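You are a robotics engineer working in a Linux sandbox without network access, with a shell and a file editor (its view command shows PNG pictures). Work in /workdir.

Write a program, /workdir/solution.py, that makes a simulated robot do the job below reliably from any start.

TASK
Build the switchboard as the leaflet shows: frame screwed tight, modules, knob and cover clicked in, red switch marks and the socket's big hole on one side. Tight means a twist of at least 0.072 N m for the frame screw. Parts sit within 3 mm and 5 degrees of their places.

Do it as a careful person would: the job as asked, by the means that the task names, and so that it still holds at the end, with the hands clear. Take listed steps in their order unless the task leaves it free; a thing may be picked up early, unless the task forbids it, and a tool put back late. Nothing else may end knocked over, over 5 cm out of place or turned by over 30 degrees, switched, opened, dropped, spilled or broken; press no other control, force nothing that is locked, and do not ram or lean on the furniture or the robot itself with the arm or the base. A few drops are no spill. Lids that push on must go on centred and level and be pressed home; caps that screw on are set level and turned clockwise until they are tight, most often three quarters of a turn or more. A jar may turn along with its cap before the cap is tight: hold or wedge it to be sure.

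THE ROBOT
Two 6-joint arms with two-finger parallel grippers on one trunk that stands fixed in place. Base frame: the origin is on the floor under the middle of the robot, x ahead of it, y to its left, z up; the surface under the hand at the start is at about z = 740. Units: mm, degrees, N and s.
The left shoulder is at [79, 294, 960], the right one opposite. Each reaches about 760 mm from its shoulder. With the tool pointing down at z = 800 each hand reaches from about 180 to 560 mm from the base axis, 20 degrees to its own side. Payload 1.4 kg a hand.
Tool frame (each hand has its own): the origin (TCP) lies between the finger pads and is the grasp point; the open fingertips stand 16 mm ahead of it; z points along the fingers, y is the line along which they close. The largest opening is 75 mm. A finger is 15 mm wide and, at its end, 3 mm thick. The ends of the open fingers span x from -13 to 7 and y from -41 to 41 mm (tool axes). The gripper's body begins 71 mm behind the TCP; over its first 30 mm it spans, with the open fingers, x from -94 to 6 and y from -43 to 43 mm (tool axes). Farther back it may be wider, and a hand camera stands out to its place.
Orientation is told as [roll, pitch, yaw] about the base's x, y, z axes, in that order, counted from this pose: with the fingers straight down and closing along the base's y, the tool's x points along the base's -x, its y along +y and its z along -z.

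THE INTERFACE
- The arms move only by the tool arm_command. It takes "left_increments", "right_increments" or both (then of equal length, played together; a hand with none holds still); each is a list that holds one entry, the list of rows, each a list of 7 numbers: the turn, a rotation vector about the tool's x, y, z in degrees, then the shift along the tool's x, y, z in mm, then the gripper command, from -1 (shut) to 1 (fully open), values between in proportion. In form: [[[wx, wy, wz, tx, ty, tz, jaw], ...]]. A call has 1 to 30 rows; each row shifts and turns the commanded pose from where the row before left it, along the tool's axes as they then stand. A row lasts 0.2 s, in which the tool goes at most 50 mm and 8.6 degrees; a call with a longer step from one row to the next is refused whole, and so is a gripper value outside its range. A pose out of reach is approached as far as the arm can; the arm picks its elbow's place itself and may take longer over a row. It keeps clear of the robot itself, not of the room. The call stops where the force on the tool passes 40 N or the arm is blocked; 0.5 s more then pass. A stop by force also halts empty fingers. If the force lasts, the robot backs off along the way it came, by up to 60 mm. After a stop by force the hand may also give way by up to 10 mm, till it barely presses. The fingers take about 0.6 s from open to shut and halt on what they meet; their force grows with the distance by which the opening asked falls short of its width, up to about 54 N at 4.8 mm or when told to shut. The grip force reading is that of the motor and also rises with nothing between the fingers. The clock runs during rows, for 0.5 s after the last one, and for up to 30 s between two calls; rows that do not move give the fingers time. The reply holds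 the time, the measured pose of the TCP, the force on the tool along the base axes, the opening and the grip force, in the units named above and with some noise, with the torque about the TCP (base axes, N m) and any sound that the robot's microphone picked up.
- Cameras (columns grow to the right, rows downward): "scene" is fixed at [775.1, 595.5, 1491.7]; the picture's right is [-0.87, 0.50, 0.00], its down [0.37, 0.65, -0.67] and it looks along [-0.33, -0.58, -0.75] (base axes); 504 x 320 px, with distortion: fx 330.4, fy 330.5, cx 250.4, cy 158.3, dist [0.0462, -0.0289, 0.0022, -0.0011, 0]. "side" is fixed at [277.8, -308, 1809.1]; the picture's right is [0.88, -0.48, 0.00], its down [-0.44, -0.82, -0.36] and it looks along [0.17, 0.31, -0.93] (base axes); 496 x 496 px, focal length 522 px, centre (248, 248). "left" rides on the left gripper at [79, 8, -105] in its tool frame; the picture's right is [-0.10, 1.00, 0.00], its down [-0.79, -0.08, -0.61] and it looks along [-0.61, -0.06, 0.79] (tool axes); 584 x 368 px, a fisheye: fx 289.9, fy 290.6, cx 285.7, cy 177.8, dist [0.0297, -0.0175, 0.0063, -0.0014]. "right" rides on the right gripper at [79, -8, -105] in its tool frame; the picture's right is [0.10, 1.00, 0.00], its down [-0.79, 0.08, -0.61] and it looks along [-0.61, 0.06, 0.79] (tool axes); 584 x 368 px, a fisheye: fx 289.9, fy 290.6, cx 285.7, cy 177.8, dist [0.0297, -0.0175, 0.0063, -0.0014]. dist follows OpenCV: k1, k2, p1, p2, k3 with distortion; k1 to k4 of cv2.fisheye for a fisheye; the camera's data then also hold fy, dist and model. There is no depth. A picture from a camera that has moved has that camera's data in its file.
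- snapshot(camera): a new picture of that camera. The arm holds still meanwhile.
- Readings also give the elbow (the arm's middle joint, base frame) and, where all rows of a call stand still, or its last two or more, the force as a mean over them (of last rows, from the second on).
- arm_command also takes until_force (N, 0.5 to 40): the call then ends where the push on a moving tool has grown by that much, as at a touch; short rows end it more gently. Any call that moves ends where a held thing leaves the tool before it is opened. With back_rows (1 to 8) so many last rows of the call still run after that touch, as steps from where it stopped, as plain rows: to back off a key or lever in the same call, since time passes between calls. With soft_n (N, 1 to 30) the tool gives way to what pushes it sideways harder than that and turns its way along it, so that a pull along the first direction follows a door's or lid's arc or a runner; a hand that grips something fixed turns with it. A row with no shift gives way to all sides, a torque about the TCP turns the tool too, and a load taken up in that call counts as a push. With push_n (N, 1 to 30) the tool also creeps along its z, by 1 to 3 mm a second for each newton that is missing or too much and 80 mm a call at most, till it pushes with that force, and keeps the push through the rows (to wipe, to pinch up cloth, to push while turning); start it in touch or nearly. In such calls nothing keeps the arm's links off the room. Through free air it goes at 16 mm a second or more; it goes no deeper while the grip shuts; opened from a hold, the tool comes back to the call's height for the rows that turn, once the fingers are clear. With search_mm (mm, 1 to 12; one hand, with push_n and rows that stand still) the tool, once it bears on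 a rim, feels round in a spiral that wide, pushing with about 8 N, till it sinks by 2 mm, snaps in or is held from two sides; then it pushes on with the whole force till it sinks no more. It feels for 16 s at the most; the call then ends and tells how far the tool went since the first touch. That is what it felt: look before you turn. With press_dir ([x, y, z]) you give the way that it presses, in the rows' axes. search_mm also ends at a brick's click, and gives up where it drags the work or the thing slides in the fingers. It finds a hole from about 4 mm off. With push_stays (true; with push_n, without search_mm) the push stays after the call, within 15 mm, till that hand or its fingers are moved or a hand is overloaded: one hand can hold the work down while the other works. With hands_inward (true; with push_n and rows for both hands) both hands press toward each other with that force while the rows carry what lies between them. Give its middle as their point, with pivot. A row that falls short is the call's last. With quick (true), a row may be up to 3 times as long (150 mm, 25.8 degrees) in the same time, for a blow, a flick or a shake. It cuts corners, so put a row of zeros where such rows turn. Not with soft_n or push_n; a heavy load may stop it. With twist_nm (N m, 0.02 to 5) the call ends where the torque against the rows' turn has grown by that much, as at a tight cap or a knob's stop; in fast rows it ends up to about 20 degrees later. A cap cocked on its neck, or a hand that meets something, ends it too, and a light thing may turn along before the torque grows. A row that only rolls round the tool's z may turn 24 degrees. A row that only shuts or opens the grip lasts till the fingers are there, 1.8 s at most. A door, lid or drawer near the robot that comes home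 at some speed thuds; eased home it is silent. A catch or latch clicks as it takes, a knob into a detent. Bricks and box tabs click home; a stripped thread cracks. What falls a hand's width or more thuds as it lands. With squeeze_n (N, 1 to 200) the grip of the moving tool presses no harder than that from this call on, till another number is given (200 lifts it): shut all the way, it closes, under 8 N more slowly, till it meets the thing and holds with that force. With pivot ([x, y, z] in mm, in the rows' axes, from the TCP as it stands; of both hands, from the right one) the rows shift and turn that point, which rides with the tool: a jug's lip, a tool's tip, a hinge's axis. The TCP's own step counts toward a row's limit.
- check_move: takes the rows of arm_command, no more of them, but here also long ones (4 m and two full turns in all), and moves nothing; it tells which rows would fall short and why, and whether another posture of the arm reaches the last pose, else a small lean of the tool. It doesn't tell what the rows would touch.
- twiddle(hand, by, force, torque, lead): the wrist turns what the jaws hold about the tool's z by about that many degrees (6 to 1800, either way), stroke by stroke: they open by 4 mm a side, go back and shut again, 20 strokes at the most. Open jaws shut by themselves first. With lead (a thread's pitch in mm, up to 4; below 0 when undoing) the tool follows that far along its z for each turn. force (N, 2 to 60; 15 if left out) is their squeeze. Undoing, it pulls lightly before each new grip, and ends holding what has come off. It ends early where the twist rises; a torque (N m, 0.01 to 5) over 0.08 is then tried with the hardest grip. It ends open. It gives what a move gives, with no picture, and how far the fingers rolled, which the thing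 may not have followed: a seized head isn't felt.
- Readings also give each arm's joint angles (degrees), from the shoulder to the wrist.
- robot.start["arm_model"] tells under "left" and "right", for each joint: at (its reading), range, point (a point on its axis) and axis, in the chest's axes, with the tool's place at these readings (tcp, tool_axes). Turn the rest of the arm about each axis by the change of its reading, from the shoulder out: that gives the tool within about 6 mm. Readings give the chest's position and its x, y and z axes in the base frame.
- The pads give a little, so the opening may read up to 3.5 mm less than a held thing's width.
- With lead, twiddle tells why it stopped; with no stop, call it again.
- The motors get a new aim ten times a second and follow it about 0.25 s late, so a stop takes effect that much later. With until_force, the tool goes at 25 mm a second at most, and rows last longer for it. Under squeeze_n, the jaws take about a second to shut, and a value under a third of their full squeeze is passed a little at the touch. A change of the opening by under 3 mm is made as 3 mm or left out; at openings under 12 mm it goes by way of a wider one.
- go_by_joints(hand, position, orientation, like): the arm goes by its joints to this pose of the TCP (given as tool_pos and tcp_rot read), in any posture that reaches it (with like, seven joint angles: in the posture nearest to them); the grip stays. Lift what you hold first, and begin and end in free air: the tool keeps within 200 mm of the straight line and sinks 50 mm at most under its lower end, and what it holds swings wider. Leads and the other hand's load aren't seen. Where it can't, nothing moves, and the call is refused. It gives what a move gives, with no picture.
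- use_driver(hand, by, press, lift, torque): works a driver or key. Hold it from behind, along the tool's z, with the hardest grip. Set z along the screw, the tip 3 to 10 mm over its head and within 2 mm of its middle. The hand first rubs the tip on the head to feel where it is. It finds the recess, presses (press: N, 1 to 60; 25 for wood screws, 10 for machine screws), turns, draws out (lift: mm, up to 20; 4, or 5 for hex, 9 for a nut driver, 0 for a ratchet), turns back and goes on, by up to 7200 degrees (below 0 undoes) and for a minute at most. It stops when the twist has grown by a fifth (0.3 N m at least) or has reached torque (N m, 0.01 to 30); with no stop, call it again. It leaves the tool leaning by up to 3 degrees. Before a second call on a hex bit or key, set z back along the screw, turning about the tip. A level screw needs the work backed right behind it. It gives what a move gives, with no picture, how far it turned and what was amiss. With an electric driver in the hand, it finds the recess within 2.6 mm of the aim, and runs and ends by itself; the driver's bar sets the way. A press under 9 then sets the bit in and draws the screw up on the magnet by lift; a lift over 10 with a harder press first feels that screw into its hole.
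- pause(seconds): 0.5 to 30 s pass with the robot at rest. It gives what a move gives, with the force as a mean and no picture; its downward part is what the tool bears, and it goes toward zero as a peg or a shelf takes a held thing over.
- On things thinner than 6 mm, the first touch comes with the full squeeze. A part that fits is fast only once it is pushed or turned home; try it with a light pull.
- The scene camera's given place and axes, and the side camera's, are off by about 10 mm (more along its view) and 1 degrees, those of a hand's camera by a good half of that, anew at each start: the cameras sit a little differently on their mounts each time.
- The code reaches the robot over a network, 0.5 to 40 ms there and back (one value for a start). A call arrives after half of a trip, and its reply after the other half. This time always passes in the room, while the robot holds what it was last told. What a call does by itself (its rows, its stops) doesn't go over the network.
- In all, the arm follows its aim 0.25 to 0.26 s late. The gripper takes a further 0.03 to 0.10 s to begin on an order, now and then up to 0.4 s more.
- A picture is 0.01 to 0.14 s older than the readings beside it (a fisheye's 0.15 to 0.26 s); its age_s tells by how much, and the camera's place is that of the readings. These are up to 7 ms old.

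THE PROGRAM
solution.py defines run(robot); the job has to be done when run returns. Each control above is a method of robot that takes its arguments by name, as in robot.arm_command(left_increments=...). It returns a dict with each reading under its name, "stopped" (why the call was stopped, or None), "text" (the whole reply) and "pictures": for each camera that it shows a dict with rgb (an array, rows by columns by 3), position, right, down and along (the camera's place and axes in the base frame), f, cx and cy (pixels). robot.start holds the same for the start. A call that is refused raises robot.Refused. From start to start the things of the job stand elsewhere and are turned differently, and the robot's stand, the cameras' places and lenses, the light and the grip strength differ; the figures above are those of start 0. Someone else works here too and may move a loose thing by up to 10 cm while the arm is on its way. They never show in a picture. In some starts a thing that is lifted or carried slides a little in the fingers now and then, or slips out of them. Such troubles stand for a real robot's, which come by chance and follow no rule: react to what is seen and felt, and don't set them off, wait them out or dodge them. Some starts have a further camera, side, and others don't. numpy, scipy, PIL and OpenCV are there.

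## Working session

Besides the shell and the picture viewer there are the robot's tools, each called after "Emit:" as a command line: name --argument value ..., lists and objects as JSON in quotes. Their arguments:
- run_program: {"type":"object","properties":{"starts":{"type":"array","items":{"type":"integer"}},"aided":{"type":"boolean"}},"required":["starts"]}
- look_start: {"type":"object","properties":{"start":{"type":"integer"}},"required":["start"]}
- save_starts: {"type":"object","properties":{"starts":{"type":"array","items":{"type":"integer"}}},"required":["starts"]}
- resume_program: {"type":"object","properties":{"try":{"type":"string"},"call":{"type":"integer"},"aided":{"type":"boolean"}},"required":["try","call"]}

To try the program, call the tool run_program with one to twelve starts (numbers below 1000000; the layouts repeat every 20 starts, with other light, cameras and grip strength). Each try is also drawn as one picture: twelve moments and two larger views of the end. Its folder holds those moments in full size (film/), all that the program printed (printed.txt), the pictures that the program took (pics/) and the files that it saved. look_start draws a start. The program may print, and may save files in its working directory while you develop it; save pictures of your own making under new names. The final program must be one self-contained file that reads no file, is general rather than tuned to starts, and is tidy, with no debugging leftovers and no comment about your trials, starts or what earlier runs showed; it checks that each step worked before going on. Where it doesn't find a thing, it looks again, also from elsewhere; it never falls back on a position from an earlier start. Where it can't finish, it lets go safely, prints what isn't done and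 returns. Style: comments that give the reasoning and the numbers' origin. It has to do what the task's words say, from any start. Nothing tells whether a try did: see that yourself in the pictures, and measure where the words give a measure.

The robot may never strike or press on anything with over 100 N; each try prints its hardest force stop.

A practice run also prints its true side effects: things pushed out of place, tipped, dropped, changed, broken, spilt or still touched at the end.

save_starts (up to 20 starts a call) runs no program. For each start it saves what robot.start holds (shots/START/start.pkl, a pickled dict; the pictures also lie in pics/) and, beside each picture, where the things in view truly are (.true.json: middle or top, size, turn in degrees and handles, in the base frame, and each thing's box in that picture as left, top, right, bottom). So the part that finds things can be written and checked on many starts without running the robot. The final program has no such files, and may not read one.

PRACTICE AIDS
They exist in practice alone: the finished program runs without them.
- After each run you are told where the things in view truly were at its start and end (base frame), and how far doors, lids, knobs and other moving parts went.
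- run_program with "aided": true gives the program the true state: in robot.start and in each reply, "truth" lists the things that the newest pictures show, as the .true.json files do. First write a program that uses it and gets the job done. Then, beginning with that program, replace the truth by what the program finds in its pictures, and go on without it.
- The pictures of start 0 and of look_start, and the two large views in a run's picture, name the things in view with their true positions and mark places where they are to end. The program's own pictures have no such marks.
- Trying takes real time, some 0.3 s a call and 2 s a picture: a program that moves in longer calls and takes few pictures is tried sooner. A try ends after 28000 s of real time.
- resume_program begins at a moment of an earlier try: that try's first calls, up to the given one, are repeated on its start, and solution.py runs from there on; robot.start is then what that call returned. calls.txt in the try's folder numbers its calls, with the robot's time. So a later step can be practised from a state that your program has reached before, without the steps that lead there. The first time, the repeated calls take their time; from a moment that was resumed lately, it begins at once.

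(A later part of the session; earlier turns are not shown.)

```bash
cd /workdir && cat src/70_job.py
```

```text
# ----------------------------------------------------------------------------
# The leaflet's steps
# ----------------------------------------------------------------------------

# The modules in the leaflet's order, and the middles of their slots along the frame.
LAYOUT = [('fuse', 125), ('indicator', 100), ('switch', 75), ('switch', 50), ('switch', 25),
          ('switch', 0), ('bell', -25), ('dimmer', -62.5), ('socket', -112.5)]
CASE_RIM = 40.0
SCREW_DEPTH = 12.5  # a loose screw sinks this far into the frame, and then has 5 mm to go
STROKE = 210.0      # degrees; the wrist rolls 118 each way
STROKES = 24        # at a pitch of 0.8 mm, the 5 mm take eleven
TWIST = 0.09        # N m: a quarter more than tight.  The hardest grip slips at about 0.14
ATTEMPTS = 4
# The height of what the fingers press on, where it is not a module's cap.
PRESS_HEIGHTS = {'switch': 33.5, 'knob': 14.3, 'cover': COVER_TOP}

ASKEW = spread(0.6, 0.4, 3, 1, 3, 0.5)       # a module that is part way in its slot
SEATED = spread(0.5, 0.5, 0.5, 0.4, 0.4, 0.3)


class Job(Handling):
    def steps(self):
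        """What is to be done, in order.  A step that went wrong can be taken again."""
        screws = [('left', 1), ('right', -1)]
        steps = [('finding the parts', self.survey), ('seating the frame', self.seat_frame)]
        steps += [(f'setting the {name} screw', partial(self.set_screw, side))
                  for name, side in screws]
        steps += [(f'tightening the {name} screw', partial(self.tighten, side))
                  for name, side in screws]
        for number, (kind, y) in enumerate(LAYOUT, 1):
            steps += [(f'setting the {kind} in slot {number}', partial(self.set_module, kind, y)),
                      (f'clicking in the {kind} in slot {number}', partial(self.click_module, y))]
        return steps + [('setting the knob', self.set_knob), ('clicking the knob on', self.click_knob),
                        ('setting the cover', self.set_cover), ('clicking the cover on', self.click_cover)]

    def attempt(self, name, step):
        for _ in range(ATTEMPTS):
            try:
                step()
                return True
            except (Trouble, self.robot.Refused) as trouble:
                print(f'Trouble with {name}: {trouble}')
            self.recover()
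        return False

    def recover(self):
        """Clear the hands; if that goes wrong too, it is tried again from where it got to."""
        for _ in range(ATTEMPTS):
            try:
                return self.clear_hands()
            except (Trouble, self.robot.Refused) as trouble:
                print(f'Trouble with clearing the hands: {trouble}')
        for arm in self.arms:
            if arm.held is not None:
                self.release(arm)

    def on_frame(self, x, y, z):
        """A place on the frame, that far over its top."""
        return self.one('frame').pose @ pose((x, y, FRAME_HEIGHT + z))

    def mount(self, arm, where, covariance):
        """Let go of the held thing, which is expected there, and look at it from above."""
        thing = arm.held
        self.release(arm)
        thing.pose = where
        self.scene.put(thing, covariance)
        self.built.append(thing)
        self.withdraw(arm)

    # -- the frame and its screws

    def seat_frame(self):
        frame, case = self.loose('frame'), self.one('case')
        flip = 180 * (abs(between(case.pose, frame.pose)[5]) > 90)

        def place(z):
            return case.pose @ upright(0, 0, z, flip)

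        # The fingers go into the slots beside the middle one and close on its two ribs.
        arm, grip = self.choose(self.nearer_first(frame.pose), either_way(-3, 0, 0.5),
                                frame.pose, place(BOSS_TOP))
        self.pick(arm, frame, grip, 27.4)
        self.insert(arm, lambda: place(CASE_RIM))
        self.creep(arm, place(BOSS_TOP) @ inverse(frame.grip), (1, 0))
        self.mount(arm, place(BOSS_TOP), spread(1, 1, 2, 1, 2, 0.4))
        corners = apply(inverse(place(BOSS_TOP)) @ frame.pose, frame.shape.corners)
        if frame.quality < SEEN or np.abs(corners - frame.shape.corners).max() > 3:
            self.built.remove(frame)
            raise Trouble('the frame does not lie flat in the case')

    def hole(self, side):
        """The mouth of a screw hole, turned as the base frame is."""
        mouth = self.on_frame(0, side * HOLE_Y, 0)
        return mouth @ upright(0, 0, 0, -yaw_of(mouth))

    def set_screw(self, side):
        # The screws are too small to be searched for, but they stand in a block.
        if len(self.scene.of_kind('screw')) == sum(part.kind == 'screw' for part in self.built):
            block = self.loose('block').pose
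            for y in 20, -20:
                self.scene.put(Thing('screw', upright(*apply(block, (0, y, 0)))),
                               spread(1, 1, 0.5, 1, 1, 0.1))
        screw = self.loose('screw')
        arm, grip = self.choose(self.nearer_first(screw.pose),
                                [grasp(-1.5, 0, 14.5, lean) for lean in LEANS],
                                screw.pose, self.hole(side))
        self.pick(arm, screw, grip, 9)
        self.insert(arm, lambda: self.hole(side), 6)
        # Under the frame comes the hole in the case; feeling for it draws the frame in line.
        self.sink(arm, self.hole(side), SCREW_DEPTH - 2)
        self.mount(arm, raised(self.hole(side), -SCREW_DEPTH), spread(0.5, 0.5, 2, 1, 1, 0.1))

    def tighten(self, side):
        """Turn the screw by its head.  The screwdriver is too long for the arms to stand it on
        the far screw, and the fingers give twice the twist that is needed."""
        screw = min(self.scene.of_kind('screw'), key=lambda s: distance(s.pose, self.hole(side)))
        arm = self.nearer_first(screw.pose)[0]
        away = self.hole(side)[:3, 3] - arm.chain.points[0]
        middle = np.degrees(np.arctan2(away[1], away[0]))
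        first, last = middle + STROKE / 2, middle - STROKE / 2

        def tool(yaw, z):
            return raised(self.hole(side) @ upright(0, 0, 0, yaw) @ grip, z)

        def arc(start, end, z, pace=7.8):
            return [tool(yaw, z) for yaw in np.linspace(start, end, int(abs(end - start) / pace) + 2)]

        grips = [grasp(-1.5, 0, 0, lean) for lean in LEANS]
        grip = next((grip for grip in grips if all(
            arm.has_room(raised(self.hole(side) @ upright(0, 0, 0, yaw) @ grip, 25), 8)
            for yaw in np.linspace(first, last, 9))), grips[-1])

        # Looks from three sides tell how the tool swerves as the wrist rolls.
        arm.open_to(22)
        self.close_in(arm, lambda: tool(last, 0), (25,))
        for start, end in (last, middle), (middle, first):
            arm.sweep(arc(start, end, 25))
            arm.rest()
            self.scene.look(arm)
        self.creep(arm, tool(first, 0), (12, 6))
        turns = stops = misses = 0
        for _ in range(STROKES):
            # The seated head is 4 mm high, and the pads ride up off it unless they are kept
            # on the frame.  A stop on twist is checked by a slow, short stroke.
            self.creep(arm, tool(first, 0), (2, 0.7))
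            arm.sweep([tool(first, 0)] * 2, push=3)
            arm.grip(0, squeeze_n=200)
            stroke = arc(first, first - 70, 0, 3) if stops else arc(first, last, 0)
            stopped = arm.sweep(stroke, push=3, twist_nm=TWIST)['stopped'] or ''
            held = arm.width > 6
            misses = 0 if held else misses + 1
            if misses == 3:
                raise Trouble('the fingers do not get hold of the head')
            turns += held and not stops
            stops = stops + 1 if held and 'torque' in stopped else 0
            arm.ease()
            arm.grip(22)
            gap = between(self.hole(side), screw.pose)[2] + SCREW_SHANK
            if gap < 2.5 and (stops >= 2 or turns >= STROKES - 6):
                return self.withdraw(arm)
            now = between(tool(middle, 0), arm.pose)[3:] @ tool(middle, 0)[2, :3] + middle
            arm.sweep(arc(now, first, 3))
            arm.rest()
            self.scene.loosen([screw], spread(0.1, 0.1, 0.7, 0.1, 0.1, 0.1))
            self.look_again(arm)
        raise Trouble('the screw does not come tight on the frame')

    # -- the push fits

    def click(self, seat, opening):
        """Press the last part that was set until it snaps in at seat()."""
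        part = self.built[-1]
        for attempt in range(ATTEMPTS):
            top = apply(inverse(seat()) @ part.pose, (0, 0, PRESS_HEIGHTS.get(part.kind, CAP_TOP)))
            arm = self.touch(lambda: seat() @ pose(top), opening)
            snapped = self.bear_down(arm)
            part.pose = raised(seat(), 0 if snapped else 1.5)
            self.scene.put(part, SEATED if snapped else ASKEW)
            self.withdraw(arm)
            # A part that sits low and level after more than any catch takes went in unheard.
            off = between(seat(), part.pose)
            level = part.quality >= SEEN and norm(off[:3]) < 3 and norm(off[3:5]) < 2
            if snapped or (level and attempt):
                return
        raise Trouble(f'the {part.kind} does not snap in')

    def slot(self, y, module):
        """Where a module's foot belongs.  Marks and big hole all face the frame's +x."""
        seat = self.on_frame(0, y, -CORE_HEIGHT)
        keyed = module.kind in ('switch', 'socket')
        return seat @ upright(0, 0, 0, 180 * (not keyed and abs(between(seat, module.pose)[5]) > 90))

    def find_latches(self, dimmer):
        """The dimmer is nearly square; the ends are told by the brass latches on its core."""
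        arm = self.nearer_first(dimmer.pose)[0]
        self.stand_over(arm, *dimmer.pose[:3, 3] + [-25, 0, 85], WIDE_OPEN)
        picture = self.scene.look(arm)
        eye = apply(inverse(dimmer.pose), picture.pose[:3, 3])
        facing = 90 * round(np.degrees(np.arctan2(eye[1], eye[0])) / 90)
        face = dimmer.pose @ upright(0, 0, 0, facing)
        places = [[(22.2, y, z) for z in (5, 6.5, 8)] for y in (0, -8, 8)]
        yellow = log_colour(sample(picture.rgb, picture.project(apply(face, places))))[..., 2]
        latch = yellow[0].max() - yellow[1:].mean() > 0.17  # about 0.4 with a latch, else 0.02
        if dimmer.quality >= SEEN and latch != (facing % 180 == 0):
            dimmer.pose = dimmer.pose @ upright(0, 0, 0, 90)
            self.scene.put(dimmer, STANDING)

    def set_module(self, kind, y):
        module = self.loose(kind)
        if kind == 'dimmer':
            self.find_latches(module)

        def rim():
            return raised(self.slot(y, module), CORE_HEIGHT)

        # The fingers hold the cap by its long sides, as the latches are on the ends.
        arm, grip = self.choose(self.nearer_first(module.pose), either_way(-2, 0, 22.5),
                                module.pose, rim())
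        self.pick(arm, module, grip, 2 * module.shape.most[1])
        # At a depth of 6 mm the module comes to rest on its latches.
        self.insert(arm, rim, 4)
        self.mount(arm, raised(rim(), -6), ASKEW)

    def click_module(self, y):
        # Pressed at one point a module wedges like a drawer, so there is a finger near each end.
        module = self.built[-1]
        self.click(lambda: self.slot(y, module), 32)

    def knob_seat(self):
        foot = apply(self.one('dimmer').pose, (0, 0, CAP_TOP + 1))
        return upright(*foot, yaw_of(self.one('knob').pose))

    def set_knob(self):
        knob = self.loose('knob')

        def rim():
            return raised(self.knob_seat(), SHAPES['dimmer'].most[2] - CAP_TOP - 0.5)

        arm, grip = self.choose(self.nearer_first(knob.pose), either_way(-2, 0, 3.5),
                                knob.pose, rim())
        self.pick(arm, knob, grip, 28)
        self.insert(arm, rim)
        self.sink(arm, rim(), 5)
        self.mount(arm, raised(self.knob_seat(), 1.5), spread(0.5, 0.5, 1.5, 1, 1, 0.1))

    def click_knob(self):
        self.click(self.knob_seat, 10)

    def cover_seat(self):
        seat = self.on_frame(0, 0, 0)
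        return seat @ upright(0, 0, 0, 180 * (abs(between(seat, self.one('cover').pose)[5]) > 90))

    def cover_offsets(self):
        """How far the two ends of the cover lie beside their places, along the frame's axes."""
        ends = np.array([(0, side * COVER_END, 0) for side in SIDES])
        onto_frame = inverse(self.on_frame(0, 0, 0))
        return (apply(onto_frame @ self.one('cover').pose, ends)
                - apply(onto_frame @ self.cover_seat(), ends))[:, :2]

    def set_cover(self):
        cover = self.loose('cover')

        def goal():
            return self.cover_seat() @ inverse(cover.grip)

        # The cover is wider than the jaws, but light enough to be held by a strip at its end.
        grips = [upright(0, 0, 0, yaw) @ grasp(-12, side * COVER_END, 2.5, lean)
                 for lean in LEANS for yaw in (0, 180) for side in SIDES]
        arm, grip = self.choose(self.arms, grips, cover.pose, self.cover_seat())
        self.pick(arm, cover, grip, 28.3, spread(0.4, 0.3, 0.4, 3, 3, 1))
        self.close_in(arm, goal, (40, 26, 15))
        # The finger in the window meets the modules at a height of 7.5 mm.  From there the
        # cover drops, so it must be within the millimetre that its window has to spare.
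        for _ in range(3):
            self.creep(arm, goal(), (12, 10))
            for _ in range(TRIES):
                self.creep(arm, goal(), (9,))
                self.scene.carry_along(arm, arm.pose)
                if np.abs(self.cover_offsets()).max() < 0.6:
                    break
            arm.rest()
            self.scene.look(arm)
            if np.abs(self.cover_offsets()).max() < 0.8:
                break
        self.mount(arm, raised(cover.pose, 1 - between(self.cover_seat(), cover.pose)[2]),
                   spread(1, 1, 1, 0.4, 1, 0.4))

    def click_cover(self):
        # The catches are at the middle: the open fingers stand on both long strips there.
        self.click(self.cover_seat, 60)


def run(robot):
    job = Job(robot)
    steps = job.steps()
    try:
        while steps and job.attempt(*steps[0]):
            steps.pop(0)
    finally:
        job.recover()
        for arm in job.arms:
            job.attempt(f'parking the {arm.name} arm', partial(job.park, arm))
        if steps:
            print('Not done: ' + '; '.join(name for name, _ in steps) + '.')
        else:
            print('The switchboard is built.')
```

```bash
cd /workdir && cat src/50_scene.py
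```

```text
# ----------------------------------------------------------------------------
# What is known of the scene
# ----------------------------------------------------------------------------

# The table is at about 740 and the board is 8 mm thick.  An error here is harmless: it is
# taken up by the arms' feet, as all poses are measured against the things on the board.
BOARD_TOP = 748.0
AREA = (250, 800, -600, 600)  # x and y range in which the arms could get at anything
# For each kind: its material, the height of its broad top face, the height of the foot over
# the board, and the turns and the shifts along y after which most of its edges still fit.
Looks = namedtuple('Looks', 'material top foot turns shifts', defaults=(0, (0,), (0,)))
LOOKS = {
    'case': Looks('teal', 39),
    'cover': Looks('teal', 9, 10, (0,), (0, -28, 28)),
    'frame': Looks('dark', FRAME_HEIGHT, 10, (0, 180), (0, -25, 25)),
    'bell': Looks('yellow', CAP_TOP),
    'indicator': Looks('red', CAP_TOP),
    'socket': Looks('white', CAP_TOP, 0, (0, 90, 180, 270)),
    'switch': Looks('white', CAP_TOP, 0, (0, 180)),
    'dimmer': Looks('grey', CAP_TOP, 0, (0, 90)),
    'knob': Looks('white', 14.3),
    'block': Looks('wood', 7.4),
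    'fuse': Looks('dark', CAP_TOP),
}
STANDING = spread(4, 4, 0.2, 0.2, 0.2, 4)  # a thing just found, flat on the board
SLID = spread(0.5, 0.2, 4, 0.7, 7, 0.5)    # a thing that has slid down or swung in the pads
# The share of a thing's edges that a picture shows.  Chance gives about 0.2, a thing of a
# like shape up to 0.55.
SEEN, SURELY_SEEN = 0.45, 0.65
LIKE = 0.5  # the least correlation with its expected colours


class Thing:
    def __init__(self, kind, where):
        self.kind, self.shape, self.pose = kind, SHAPES[kind], where
        self.quality = 0.0  # of its fit in the last picture
        self.grip = self.grip_covariance = None  # while held: its pose in the tool frame
        self.home = where   # where it was picked up

    def about_pads(self, covariance):
        """The covariance of its pose for one that holds at the fingertips."""
        lever = carried(pose(apply(inverse(self.grip), FINGER_TIP)), np.eye(4))
        return lever @ covariance @ lever.T

    def hit(self, eye, rays):
        return self.shape.hit(apply(inverse(self.pose), eye), rays @ self.pose[:3, :3])

    def covers(self, points, margin=0.0):
        """Which points lie over or under the thing."""
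        flat = apply(inverse(self.pose), points)[..., :2]
        return (np.abs(flat) < self.shape.most[:2] + margin).all(-1)


def log_colour(rgb):
    """Opponent colours of the logarithm: their differences stay the same in a shadow."""
    return np.log(np.asarray(rgb, np.float32) + 12) @ OPPONENTS.T


def likeness(pictures, thing, scene):
    """The correlation between the pictures and the colours expected on and round the thing."""
    corners = np.array(list(product(*zip(thing.shape.least - 3, thing.shape.most + 3))))
    sums = np.zeros(3)
    for picture in pictures:
        box = picture.project(apply(thing.pose, corners))
        low, high = np.clip([box.min(0), box.max(0)], 0, picture.size)
        gap = max(1.0, np.sqrt(np.prod(high - low) / 5000))
        pixels = np.stack(np.meshgrid(*map(np.arange, low, high, (gap, gap))), -1).reshape(-1, 2)
        pixels = pixels[picture.shows(pixels)]
        rays = picture.rays(pixels)
        distance, material, face = picture.cast(rays, scene)
        own = thing.hit(picture.pose[:3, 3], rays)[0]
        use = np.isinf(distance) | (own <= distance)
        if (use & np.isfinite(own)).sum() >= 20:
            expected = log_colour(shaded(material[use], face[use]))
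            seen = log_colour(sample(picture.rgb, pixels[use]))
            expected, seen = expected - expected.mean(0), seen - seen.mean(0)
            sums += gap ** 2 * np.array([(expected * seen).sum(), norm(expected) ** 2, norm(seen) ** 2])
    return float(sums[0] / np.sqrt(sums[1] * sums[2] + 1e-9))


class Plan:
    """A picture laid out as a map at any height, to search it for outlines."""

    CELL = 2.0

    def __init__(self, picture):
        self.picture, self.maps = picture, {}
        x, y = np.meshgrid(np.arange(*AREA[:2], self.CELL), np.arange(*AREA[2:], self.CELL),
                           indexing='ij')
        self.grid = np.stack([x, y, 0 * x], -1)
        width, height = picture.size
        coarse = np.stack(np.meshgrid(np.arange(0, width, 4.0), np.arange(0, height, 4.0)), -1)
        hand = np.isfinite(picture.hand_distance(picture.rays(coarse.reshape(-1, 2))))
        self.hand = hand.reshape(coarse.shape[:2]).astype(np.float32)
        self.colour = log_colour(cv2.GaussianBlur(picture.rgb, (0, 0), 0.7))

    def at(self, z):
        """The map at that height; what the picture does not show is NaN."""
        if z not in self.maps:
            pixels = self.picture.project(self.grid + [0, 0, z])
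            colour = sample(self.colour, pixels).astype(np.float32)
            colour[~self.picture.shows(pixels) | (sample(self.hand, pixels / 4)[..., 0] > 0.2)] = np.nan
            self.maps[z] = colour
        return self.maps[z]

    def candidates(self, kind, others, count):
        """Merit and pose of places where the colour steps all round as from board to thing."""
        looks, half = LOOKS[kind], SHAPES[kind].most[:2]
        foot = BOARD_TOP + looks.foot
        top, ground = self.at(foot + looks.top), self.at(foot)
        step = log_colour(COLOURS[looks.material]) - log_colour(COLOURS['board'])
        if len(SHAPES[kind].low):
            t = np.linspace(-0.8, 0.8, 5)[:, None]
            normals = np.repeat([(1, 0), (-1, 0), (0, 1), (0, -1)], len(t), 0)
            rim = (normals + np.tile(t, (4, 1)) * np.abs(normals[:, ::-1])) * half
            yaws = np.arange(-90, 90, min(10, np.degrees(4 / half.max())))
        else:
            t = np.linspace(0, 2 * np.pi, 20, endpoint=False)
            normals = np.c_[np.cos(t), np.sin(t)]
            rim, yaws = normals * half, [0]

        # Until the camera is known, the map's scale may be off by some percent.
        depth = np.maximum(4, 0.07 * np.abs((rim * normals).sum(1)))[:, None]

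        def agreement(seen):
            along = seen @ step / norm(step) ** 2
            across = np.linalg.norm(seen - along[..., None] * step, axis=-1) / norm(step)
            return np.clip(2 * along, -0.5, 1) * np.exp(-(across / (0.35 + 0.5 * np.abs(along))) ** 2)

        def merit(cells, yaw):
            rotation = turn((0, 0, yaw))[:2, :2]
            inner, outer = (
                np.rint((rim + side * depth * normals) @ rotation.T / self.CELL).astype(int)
                for side in SIDES)
            inner, outer = (tuple(np.clip(cells[:, None] + offsets, 0, np.array(top.shape[:2]) - 1).T)
                            for offsets in (inner, outer))
            # Toward the camera the thing's side shows, and the board begins at its foot.
            toward = self.picture.pose[:2, 3] - self.grid[inner][..., :2]
            facing = (toward * (normals @ rotation.T)[:, None]).sum(-1) > 0
            good = agreement(top[inner] - np.where(facing[..., None], ground[outer], top[outer]))
            return np.where(np.isnan(good), 0.3, good).mean(0)

        # Only places that have more of the thing's colour than their surroundings are tried.
        size = half.min() / self.CELL
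        shown = np.isfinite(top[..., :1]).astype(np.float32)
        around = cv2.blur(np.nan_to_num(top), (61, 61)) / (cv2.blur(shown, (61, 61))[..., None] + 1e-6)
        tint = np.nan_to_num(np.maximum(agreement(top - around), 0))
        tint = cv2.GaussianBlur(tint, (0, 0), size if half.max() > 100 else size / 2)
        for other in others:
            tint[other.covers(self.grid + [0, 0, foot], 4)] = 0
        stride = 2 if half.max() > 100 else 1
        tint = tint[::stride, ::stride]
        cells = stride * np.argwhere(tint > max(0.1, np.sort(tint, None)[-5000]))
        scores = np.array([merit(cells, yaw) for yaw in yaws]).reshape(len(yaws), -1)
        best, found = scores.max(0), []
        while len(found) < count and len(best) and best.max() > 0.35:
            k = best.argmax()
            near = np.linalg.norm(cells - cells[k], axis=1) * self.CELL < 1.5 * half.min()
            x, y, _ = self.grid[tuple(cells[near & (best > best[k] - 0.04)].T)].mean(0)
            found.append((best[k], upright(x, y, foot, yaws[scores[:, k].argmax()])))
            best[near] = 0
        return found


def fit_alone(pictures, thing, scene, covariance, prior=None):
    """Fit one thing with the cameras taken as known.  Returns its new covariance."""
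    prior = thing.pose if prior is None else prior
    for reach, sigmas in ((5, (2.5, 1.8, 1.3)), (3, (1.0, 0.8, 0.7))):
        outlines = [Outline(picture, thing, scene).search(reach) for picture in pictures]
        posterior = fine_fit(outlines, [thing], [prior], covariance, sigmas)
    matched = np.concatenate([outline.matched() for outline in outlines])
    thing.quality = float(matched.mean()) if len(matched) >= 12 else 0.0
    return posterior


class Scene:
    """The things' poses and the arms' errors, as one Kalman filter fed by the hand cameras."""

    def __init__(self, arms):
        self.arms, self.things = arms, []
        self.slots, self.covariance = {}, np.zeros((0, 0))
        self.last_seen = {}  # for each kind, where one went missing
        for arm in arms:
            self.enter(arm, spread(*ERROR_SIGMAS))

    def enter(self, owner, covariance):
        """Start the bookkeeping on an arm or a thing, or start it afresh."""
        if owner not in self.slots:
            self.slots[owner] = len(self.covariance) + np.arange(len(covariance))
            self.covariance = np.pad(self.covariance, (0, len(covariance)))
        slot = self.slots[owner]
        self.covariance[slot] = self.covariance[:, slot] = 0
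        self.covariance[np.ix_(slot, slot)] = covariance

    def put(self, thing, covariance):
        if thing not in self.things:
            self.things.append(thing)
        self.enter(thing, covariance)
        return thing

    def forget(self, thing):
        self.things.remove(thing)
        self.last_seen[thing.kind] = thing.pose

    def loosen(self, things, covariance):
        """Allow that these things have moved together, along the first one's axes."""
        gains = np.vstack([carried(things[0].pose, thing.pose) for thing in things])
        slot = np.concatenate([self.slots[t] for t in things])
        self.covariance[np.ix_(slot, slot)] += gains @ covariance @ gains.T

    def of_kind(self, kind):
        return [thing for thing in self.things if thing.kind == kind]

    def carry_along(self, arm, tool):
        if arm.held is not None:
            arm.held.pose = tool @ arm.held.grip

    def look(self, arm, picture=None):
        """Take a picture and correct the arm's error and the poses of all that it shows."""
        picture = picture or arm.picture()
        local, keep = self.slots[arm][LOCAL], arm.nearness(arm.reading)
        arm.error[LOCAL] *= keep
        arm.looked_at = arm.reading
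        self.covariance[local] *= keep
        self.covariance[:, local] *= keep
        self.covariance[np.ix_(local, local)] += (1.05 - keep ** 2) * spread(*LOCAL_SIGMAS)
        for each in self.arms:
            self.carry_along(each, each.pose)
        camera_gains = arm.camera_gains()
        priors = {picture: arm.pose @ arm.mount, **{thing: thing.pose for thing in self.things}}

        def link(things):
            """The matrix that takes the filter's state to the camera's and these things' steps."""
            matrix = np.zeros((6 + 6 * len(things), len(self.covariance)))
            matrix[:6, self.slots[arm]] = camera_gains
            for k, thing in enumerate(things, 1):
                matrix[6 * k:6 * k + 6, self.slots[thing]] = np.eye(6)
            covariance = matrix @ self.covariance @ matrix.T
            covariance[:6, :6] += spread(0.4, 0.4, 0.4, 0.15, 0.15, 0.15)  # the arm trembles
            return matrix, covariance

        def outlines(things, gap=2.5):
            self.carry_along(arm, picture.pose @ inverse(arm.mount))
            found = [Outline(picture, thing, self.things, gap) for thing in things]
            return [outline for outline in found if len(outline.points) >= 30 / gap]

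        def blur(found, mover, covariance):
            """By how many pixels the edges may be off."""
            gains = np.vstack([outline.gains_of(mover) for outline in found])
            return np.sqrt(np.mean((gains @ covariance * gains).sum(1)))

        for thing in self.things:
            thing.quality = 0.0
        found = outlines([thing for thing in self.things if thing.grip is None], 5)
        if found:
            covariance = link([])[1]
            for scale in (1.0, 0.4, 0.15):
                if blur(found, picture, covariance * scale) > 1.8:
                    rough_fit(found, picture, covariance * scale)
                    found = outlines([outline.thing for outline in found], 5)
        for outline in found:
            covariance = link([outline.thing])[1][6:, 6:]
            if blur([outline], outline.thing, covariance) > 2.5:
                rough_fit([outline], outline.thing, covariance, 900)
        for reach, sigmas, least in ((6, (3, 2, 1.5, 1), 0.3), (3, (1, 0.8, 0.7), SEEN), (0, (0.7,), 0)):
            if reach:
                found = [outline.search(reach) for outline in outlines([o.thing for o in found])]
            movers = [picture] + [outline.thing for outline in found]
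            matrix, prior = link(movers[1:])
            posterior = fine_fit(found, movers, [priors[m] for m in movers], prior, sigmas)
            for outline in found:
                outline.thing.quality = float(outline.matched().mean())
            found = [outline for outline in found if outline.thing.quality >= least]

        # The fit stands for a measurement; pass it on to all that is correlated with it.
        gain = self.covariance @ matrix.T @ np.linalg.inv(prior)
        change = gain @ np.concatenate([between(priors[m], m.pose) for m in movers])
        self.covariance -= gain @ (prior - posterior) @ gain.T
        self.covariance = (self.covariance + self.covariance.T) / 2
        for each in self.arms:
            each.error += change[self.slots[each]]
        for thing in self.things:
            thing.pose = moved(priors[thing], change[self.slots[thing]])

        tool = picture.pose @ inverse(arm.mount)
        self.carry_along(arm, tool)
        if arm.held is not None:
            self.fit_held(picture, arm.held, tool)
            self.carry_along(arm, arm.pose)
        return picture

    def fit_held(self, picture, held, tool):
        """See how a thing sits in the fingers.  One camera tells its depth poorly, so it is
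        taken to have slid only if it no longer fits, and that fits clearly better."""
        prior = held.pose
        covariance = fit_alone([picture], held, self.things, held.grip_covariance)
        if held.quality < SEEN + 0.1:
            fits = [(held.quality + 0.15, held.quality, held.pose, covariance)]
            wide = held.grip_covariance + held.about_pads(SLID)
            for rough in False, True:
                held.pose = prior
                if rough:
                    rough_fit([Outline(picture, held, self.things)], held, wide)
                covariance = fit_alone([picture], held, self.things, wide, prior)
                fits.append((held.quality, held.quality, held.pose, covariance))
            _, held.quality, held.pose, covariance = max(fits, key=lambda fit: fit[0])
        if held.quality >= SEEN:
            held.grip, held.grip_covariance = inverse(tool) @ held.pose, covariance

    def spot(self, pictures, wanted, rough=False):
        """Things in the pictures that are not yet in the scene, up to a count for each kind."""
        plans, found = [Plan(picture) for picture in pictures], []
        for kind, count in wanted.items():
            covariance = STANDING + spread(0, 0, 0.2 * LOOKS[kind].foot, 0, 0, 0)
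            if rough:  # the camera's own error shows as a raised or tilted thing
                covariance = spread(10, 10, 15, 3, 3, 3)
            guesses = [guess for plan in plans
                       for guess in plan.candidates(kind, self.things, count + 2)]
            tried = []
            for _, guess in sorted(guesses, key=lambda entry: -entry[0]):
                if len(tried) == count + 2 or any(norm((guess - t)[:3, 3]) < 12 for t in tried):
                    continue
                tried.append(guess)
                for yaw, shift in product(LOOKS[kind].turns, LOOKS[kind].shifts):
                    thing = Thing(kind, moved(guess, (0, shift, 0, 0, 0, yaw)))
                    scene = self.things + [thing]
                    outlines = [Outline(picture, thing, scene, 4) for picture in pictures]
                    if rough_fit(outlines, thing, covariance, 1500) > 0.1:
                        fit_alone(pictures, thing, scene, covariance)
                    if thing.quality >= SURELY_SEEN:
                        like = likeness(pictures, thing, scene)
                        found += [(thing.quality + like, thing)] * (like >= LIKE)
        spotted = []
        for _, thing in sorted(found, key=lambda entry: -entry[0]):
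            if (sum(other.kind == thing.kind for other in spotted) < wanted[thing.kind]
                    and not any(other.covers(thing.pose[:3, 3]) or thing.covers(other.pose[:3, 3])
                                for other in spotted)):
                spotted.append(thing)
        return spotted

    def missing(self, wanted):
        counts = {kind: count - len(self.of_kind(kind)) for kind, count in wanted.items()}
        return {kind: count for kind, count in counts.items() if count > 0}

    def search(self, pictures, wanted):
        """Add those of the wanted things, a count for each kind, that the pictures show."""
        for thing in self.spot(pictures, self.missing(wanted)) if self.missing(wanted) else ():
            self.put(thing, spread(3, 3, 0.2 + 0.15 * LOOKS[thing.kind].foot, 0.2, 0.2, 2))

    def search_case(self, arm, picture):
        """The case comes first, as the cameras are located by it.  It lies between rails."""
        for case in self.spot([picture], {'case': 1}, rough=True):
            flat = upright(*case.pose[:2, 3], BOARD_TOP, yaw_of(case.pose))
            picture.pose, case.pose = flat @ inverse(case.pose) @ picture.pose, flat
            self.put(case, spread(0.1, 0.1, 0.1, 0.02, 0.02, 0.02))
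            self.put(Thing('rails', flat), spread(1, 1, 0.1, 0.1, 0.1, 0.3))
            self.loosen(self.things, spread(20, 20, 0, 0, 0, 4))
            self.look(arm, picture)
```

```bash
cd /workdir && cat src/20_shapes.py; cat dev/x.py; cat b.sh; cat build.sh; cat dev/lg.sh; ls dev
```

```text
# ----------------------------------------------------------------------------
# The things, as boxes and upright cylinders
# ----------------------------------------------------------------------------

# Typical colours in neutral light.  Only the sense of their differences counts.
COLOURS = {
    'board': (122, 110, 102), 'teal': (102, 160, 155), 'dark': (72, 68, 70),
    'white': (245, 232, 225), 'grey': (150, 145, 145), 'red': (219, 60, 50),
    'yellow': (255, 200, 58), 'wood': (175, 132, 88), 'hole': (25, 25, 25),
    'steel': (150, 145, 135), 'core': (75, 68, 66),
}
MATERIALS = list(COLOURS)
PALETTE = np.array(list(COLOURS.values()), float)
STEEL = MATERIALS.index('steel')  # mirrors its surroundings: may look bright or dark
BEVELLED = MATERIALS.index('teal')  # case and cover have no sharp edges
# Brightness, red against green, and yellow against blue.
OPPONENTS = np.array([[0.35, 0.45, 0.2], [1, -1, 0], [0.4, 0.4, -0.8]], np.float32)
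TOP, ROUND = 2, 3  # kinds of face; 0 and 1 look along x and y


def shaded(material, face):
    """The expected colours; the light comes from above, so sides are dimmer."""
    return PALETTE[material] * np.where(face == TOP, 1, 0.6)[..., None]


class Shape:
    """A rigid thing.  Its origin is in the middle of its foot, z points up.

    boxes: (material, middle x, middle y, size x, size y, bottom, top)
    cylinders: (material, middle x, middle y, diameter, bottom, top)
    """

    def __init__(self, boxes=(), cylinders=(), pitch=1.0):
        box = np.array([b[1:] for b in boxes], float).reshape(-1, 6)
        self.low = np.c_[box[:, :2] - box[:, 2:4] / 2, box[:, 4]]
        self.high = np.c_[box[:, :2] + box[:, 2:4] / 2, box[:, 5]]
        rod = np.array([c[1:] for c in cylinders], float).reshape(-1, 5) * [1, 1, 0.5, 1, 1]
        self.rods = rod
        self.material = np.array([MATERIALS.index(p[0]) for p in [*boxes, *cylinders]])
        self.least = np.r_[self.low, np.c_[rod[:, :2] - rod[:, 2:3], rod[:, 3]]].min(0)
        self.most = np.r_[self.high, np.c_[rod[:, :2] + rod[:, 2:3], rod[:, 4]]].max(0)
        self.corners = np.array(list(product(*zip(self.least, self.most))))
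        self.pitch = pitch  # distance between the points along an edge
        edges = [*self._box_edges(), *self._rims()]
        self.points = np.vstack([points for points, _ in edges])
        self.tangents = np.vstack([tangents for _, tangents in edges])

    def _box_edges(self):
        axis = np.eye(3)
        for low, high, material in zip(self.low, self.high, self.material):
            for along in range(3):
                i, j = (along + 1) % 3, (along + 2) % 3
                places = np.arange(low[along] + 1, high[along] - 0.5, self.pitch)
                for side_i, side_j in ((0, 0), (0, 1), (1, 0), (1, 1)):
                    points = np.zeros((len(places), 3))
                    points[:, along] = places
                    points[:, i], points[:, j] = (low, high)[side_i][i], (low, high)[side_j][j]
                    out_i, out_j = (side_i - 0.5) * 0.1 * axis[i], (side_j - 0.5) * 0.1 * axis[j]
                    a, b, c = (self.inside(points + d)
                               for d in (out_i - out_j, out_j - out_i, out_i + out_j))
                    # Where two boxes join flush, or inside the solid, there is no edge.
                    flush = (c < 0) & (np.maximum(a, b) == material) & (np.minimum(a, b) < 0)
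                    buried = (a >= 0) & (b >= 0) & (c >= 0)
                    points = points[~flush & ~buried]
                    yield points, np.tile(axis[along], (len(points), 1))

    def _rims(self):
        for x, y, radius, bottom, top in self.rods:
            count = max(16, int(2 * np.pi * radius / self.pitch))
            t = np.linspace(0, 2 * np.pi, count, endpoint=False)
            for z in (top, bottom) if top - bottom > 0.5 else (top,):
                yield (np.c_[x + radius * np.cos(t), y + radius * np.sin(t), 0 * t + z],
                       np.c_[-np.sin(t), np.cos(t), 0 * t])

    def inside(self, points):
        """The material at each point, or -1."""
        rod, z = self.rods, points[:, 2:]
        in_box = ((points[:, None] > self.low) & (points[:, None] < self.high)).all(2)
        in_rod = np.linalg.norm(points[:, None, :2] - rod[:, :2], axis=2) < rod[:, 2]
        hits = np.c_[in_box, in_rod & (z > rod[:, 3]) & (z < rod[:, 4])]
        return np.where(hits.any(1), self.material[hits.argmax(1)], -1)

    def edges(self, eye):
        """Edge points and their directions, with the cylinders' outlines from that eye."""
        points, tangents = [self.points], [self.tangents]
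        for x, y, radius, bottom, top in self.rods:
            away = eye[:2] - [x, y]
            z = np.arange(bottom + 0.7, top - 0.5, self.pitch)
            for side in (-1, 1) if norm(away) > radius else ():
                t = np.arctan2(away[1], away[0]) + side * np.arccos(radius / norm(away)) + 0 * z
                points.append(np.c_[x + radius * np.cos(t), y + radius * np.sin(t), z])
                tangents.append(np.tile([0, 0, 1.0], (len(z), 1)))
        return np.vstack(points), np.vstack(tangents)

    def hit(self, eye, rays):
        """For each ray: the distance to the first face met, its material and its kind."""
        distance = np.full(len(rays), np.inf)
        material, face = np.zeros((2, len(rays)), int)
        slope = 1 / np.where(np.abs(rays) < 1e-9, 1e-9, rays)
        a, b = (self.least - eye) * slope, (self.most - eye) * slope
        leave = np.maximum(a, b).min(1)
        near = np.flatnonzero((np.minimum(a, b).max(1) <= leave) & (leave > 0))
        if not len(near):
            return distance, material, face
        rays, slope = rays[near], slope[near]
        a, b = (self.low - eye) * slope[:, None], (self.high - eye) * slope[:, None]
        enter, leave = np.minimum(a, b).max(2), np.maximum(a, b).min(2)
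        faces = np.minimum(a, b).argmax(2)
        if len(self.rods):
            rod = self.rods
            offset = eye[:2] - rod[:, :2]
            square = (rays[:, :2] ** 2).sum(1)[:, None] + 1e-12
            middle = -rays[:, :2] @ offset.T / square
            half = middle ** 2 - ((offset ** 2).sum(1) - rod[:, 2] ** 2) / square
            half = np.sign(half) * np.sqrt(np.abs(half))
            a, b = (rod[:, 3] - eye[2]) * slope[:, 2:], (rod[:, 4] - eye[2]) * slope[:, 2:]
            enter = np.c_[enter, np.maximum(middle - half, np.minimum(a, b))]
            leave = np.c_[leave, np.minimum(middle + half, np.maximum(a, b))]
            faces = np.c_[faces, np.where(np.minimum(a, b) > middle - half, TOP, ROUND)]
        enter = np.where((enter <= leave) & (enter > 0), enter, np.inf)
        first = np.arange(len(near)), enter.argmin(1)
        distance[near], face[near] = enter[first], faces[first]
        material[near] = self.material[first[1]]
        return distance, material, face


# The sizes below were measured by fitting these shapes to hand camera pictures.
# Case, frame and cover have their length along y; the narrow slots lie toward +y.
SIDES = (-1, 1)
HOLE_Y = 147.5      # the screw holes, from the middle
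BOSS_TOP = 34.0     # the frame rests on bosses and corner pads of this height
FRAME_HEIGHT = 9.6
CORE_HEIGHT = 20.0  # a module's core goes through its slot; its cap rests on the frame
CAP_TOP = 30.0
SCREW_SHANK, SCREW_TOP = 17.5, 21.5
COVER_TOP, COVER_END = 10.7, 151.85  # the middle of the strips at the window's ends
RIBS = [112.5 - 25 * k for k in range(7)] + [-87.5]


def module(material, width=24, boxes=(), cylinders=()):
    return Shape([('core', 0, 0, 43.6, width - 2.2, 0, CORE_HEIGHT),
                  (material, 0, 0, 50, width, CORE_HEIGHT, CAP_TOP), *boxes], cylinders)


SHAPES = {
    'case': Shape(
        [('teal', 0, 0, 71, 323, 0, 3)]
        + [('teal', s * 34, 0, 4, 324, 0, 38) for s in SIDES]
        + [('teal', s * 35, 0, 2, 324, 38, 40) for s in SIDES]
        + [('teal', 0, s * 160, 71, 4, 0, 38) for s in SIDES]
        + [('teal', 0, s * 161, 71, 2, 38, 40) for s in SIDES]
        + [('teal', s * 28, t * 150.5, 12, 19, 0, BOSS_TOP) for s in SIDES for t in SIDES],
        [('teal', 0, s * HOLE_Y, 16, 0, BOSS_TOP) for s in SIDES]
        + [('hole', 0, s * HOLE_Y, 5, BOSS_TOP, BOSS_TOP + 0.05) for s in SIDES], 1.5),
    'rails': Shape(
        [('wood', s * 41, 0, 8, 230, 0, 7.3) for s in SIDES]
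        + [('wood', 0, s * 166.7, 51, 8, 0, 7.3) for s in SIDES], pitch=2),
    'frame': Shape(
        [('dark', s * 26.65, 0, 8.7, 314, 0, FRAME_HEIGHT) for s in SIDES]
        + [('dark', 0, s * 146.65, 62, 20.7, 0, FRAME_HEIGHT) for s in SIDES]
        + [('dark', 0, y, 46, 2.4, 0, FRAME_HEIGHT) for y in RIBS],
        [('hole', 0, s * HOLE_Y, 5.6, FRAME_HEIGHT, FRAME_HEIGHT + 0.05) for s in SIDES], 1.5),
    'cover': Shape(  # a plate with a window, on a skirt
        [('teal', s * 38, 0, 4, 332, 0, 7.8) for s in SIDES]
        + [('teal', 0, s * 164, 79, 4, 0, 7.8) for s in SIDES]
        + [('teal', s * 31.6, 0, 10.8, 332, 7.5, COVER_TOP) for s in SIDES]
        + [('teal', 0, s * COVER_END, 74, 28.3, 7.5, COVER_TOP) for s in SIDES], pitch=1.5),
    'fuse': module('dark', cylinders=[('dark', 0, 0, 15.4, CAP_TOP, 33)]),
    'indicator': module('red', cylinders=[('red', 0, 0, 15.4, CAP_TOP, 32.3)]),
    'bell': module('yellow', cylinders=[('yellow', 0, 0, 15.4, CAP_TOP, 33)]),
    # The red mark and the big hole lie toward +x.
    'switch': module('white', boxes=[('white', 0, 0, 40.5, 19, CAP_TOP, 33.5),
                                     ('red', 15.3, 0, 5.5, 14, 33.5, 33.6)]),
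    'socket': module('white', 49, cylinders=[
        ('hole', x, y, diameter, CAP_TOP, CAP_TOP + 0.05)
        for x, y, diameter in ((12.5, 0, 8.5), (-8.8, 10.5, 6), (-8.8, -10.5, 6))]),
    'dimmer': module('grey', 49, cylinders=[('steel', 0, 0, 6, CAP_TOP, 40)]),
    'knob': Shape(cylinders=[('white', 0, 0, 28, 0, 14.3)]),
    'screw': Shape(cylinders=[('steel', 0, 0, 5, 0, SCREW_SHANK),
                              ('steel', 0, 0, 9, SCREW_SHANK, SCREW_TOP)], pitch=0.6),
    'block': Shape([('wood', 0, 0, 24, 64, 0, 7.4)]),
}

# The hand, measured likewise.  A finger's points are given along the tool's x, outward
# from its pad, and along the tool's z.
FINGER_TIP = np.array([4.6, 0.0, 17.0])  # lowest when the tool stands or leans forward
FINGER_OUTLINE = np.array([(-49.8, 2.15, -35.1), (-6.9, -0.35, 12.7), (4.6, 0.55, 17.0),
                           (6.9, 2.4, 14.6), (6.55, 7.46, -12.1), (6.55, 23.4, -50.3)])
# Hulls, a millimetre too large, of what the hand hides from its camera.
FINGER_HULLS = [ConvexHull(points).equations for points in (
    [(8, -0.8, 17.5), (8, 3.6, 16.5), (-8.5, -0.8, 14), (-8.5, 3.6, 14),
     (8, 8.8, -12), (8, -0.8, -12), (-30, 8.8, -12), (-30, -0.8, -12)],
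    [(8, 8.8, -12), (8, -0.8, -12), (-30, 8.8, -12), (-30, -0.8, -12), (8, 25, -50),
     (8, 27, -72), (8, -0.8, -72), (-84, 1, -72), (-84, 27, -72), (-64, 25, -50)])]
PALM_HULL = ConvexHull([(x, y, z) for x in (9, -94) for y in (-52, 52)
                        for z in (-62.5, -100)]).equations


def hand_hit(tool, width, eye, rays):
    """For each ray the distance to the hand."""
    eye, rays = apply(inverse(tool), eye), rays @ tool[:3, :3]
    distance = np.full(len(rays), np.inf)
    pieces = [(hull, side, width / 2) for hull in FINGER_HULLS for side in SIDES]
    for hull, side, outward in pieces + [(PALM_HULL, 1, 0)]:
        mirror = np.array([1, side, 1])
        rate = (rays * mirror) @ hull[:, :3].T
        gap = hull[:, :3] @ (eye * mirror - [0, outward, 0]) + hull[:, 3]
        at = -gap / np.where(np.abs(rate) < 1e-9, 1e-9, rate)
        enter = np.where(rate < 0, at, -np.inf).max(1)
        leave = np.where(rate > 0, at, np.inf).min(1)
        distance = np.where((enter <= leave) & (enter > 0), np.minimum(distance, enter), distance)
    return distance


RESUME=None
def steps(job):
    all_steps(job,0,1); all_steps(job,6); finish(job)
#!/bin/bash
# dev build + dry run
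cd /workdir; ./build.sh dev/shim.py dev/x.py; OMP_NUM_THREADS=1 python3 dev/fake.py 0
#!/bin/bash
# build.sh [extra dev files]: concatenates src/ (+ dev files) into solution.py and lib.py
cd /workdir; cat src/*.py > dev/lib.py; cat src/*.py "$@" > solution.py
#!/bin/bash
# lg.sh RUN from to [cols]: compact log
awk -v a=$2 -v b=$3 '{ if ($1 ~ /^[0-9]+$/) n=$1; if (n>=a && n<=b) print }' /workdir/runs/$1/log.txt | grep -vE "TEXT stops so far: [0-9]+(, the hardest at [0-9]+ N)?$|CHECKPOINT" | sed -E 's/\] [a-z]{3}:[0-9].*/]/; s/ +/ /g; s/\[ /[/g; s/ \]/]/g; s/ Tz [-0-9.]+//; s/ tip//; s/\{.squeeze_n.: 200\}//; s/ g [0-9.]+//; s/(miss \[[^]]*\])\[[^]]*\]/\1/; s/nudge<nudge<//; s/<attempt.*//; s/([a-z_]+<[a-z_]+)<[a-z_]+$/\1/; s/\.( |\])/\1/g; s/ yaw / y/; s/ tilt / t/; s/\.0([], ])/\1/g' | cut -c1-${4:-170}
a4.py
a5.py
base.py
base2.py
c1.py
cams.pkl
d1.py
d2.py
dims.pkl
e1.py
ed.py
f1.py
f2.py
f3.py
f4.py
fake.py
fingers.pkl
fit.py
k1.py
k2.py
kin.py
leaf.py
lg.sh
lib.py
loc.pkl
m1.py
m2.py
mont.py
parts.py
pk.py
q1.py
s1.py
s2.py
s3.py
s3d.py
s4.py
shim.py
show.py
t1.py
t2.py
t3.py
t4.py
t5.py
t6.py
v.py
vis.py
viz.py
w1.py
w2.py
x.py
z1.py
z2.py
z3.py
z4.py
z5.py
z6.py
z7.py
zoom.py
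```

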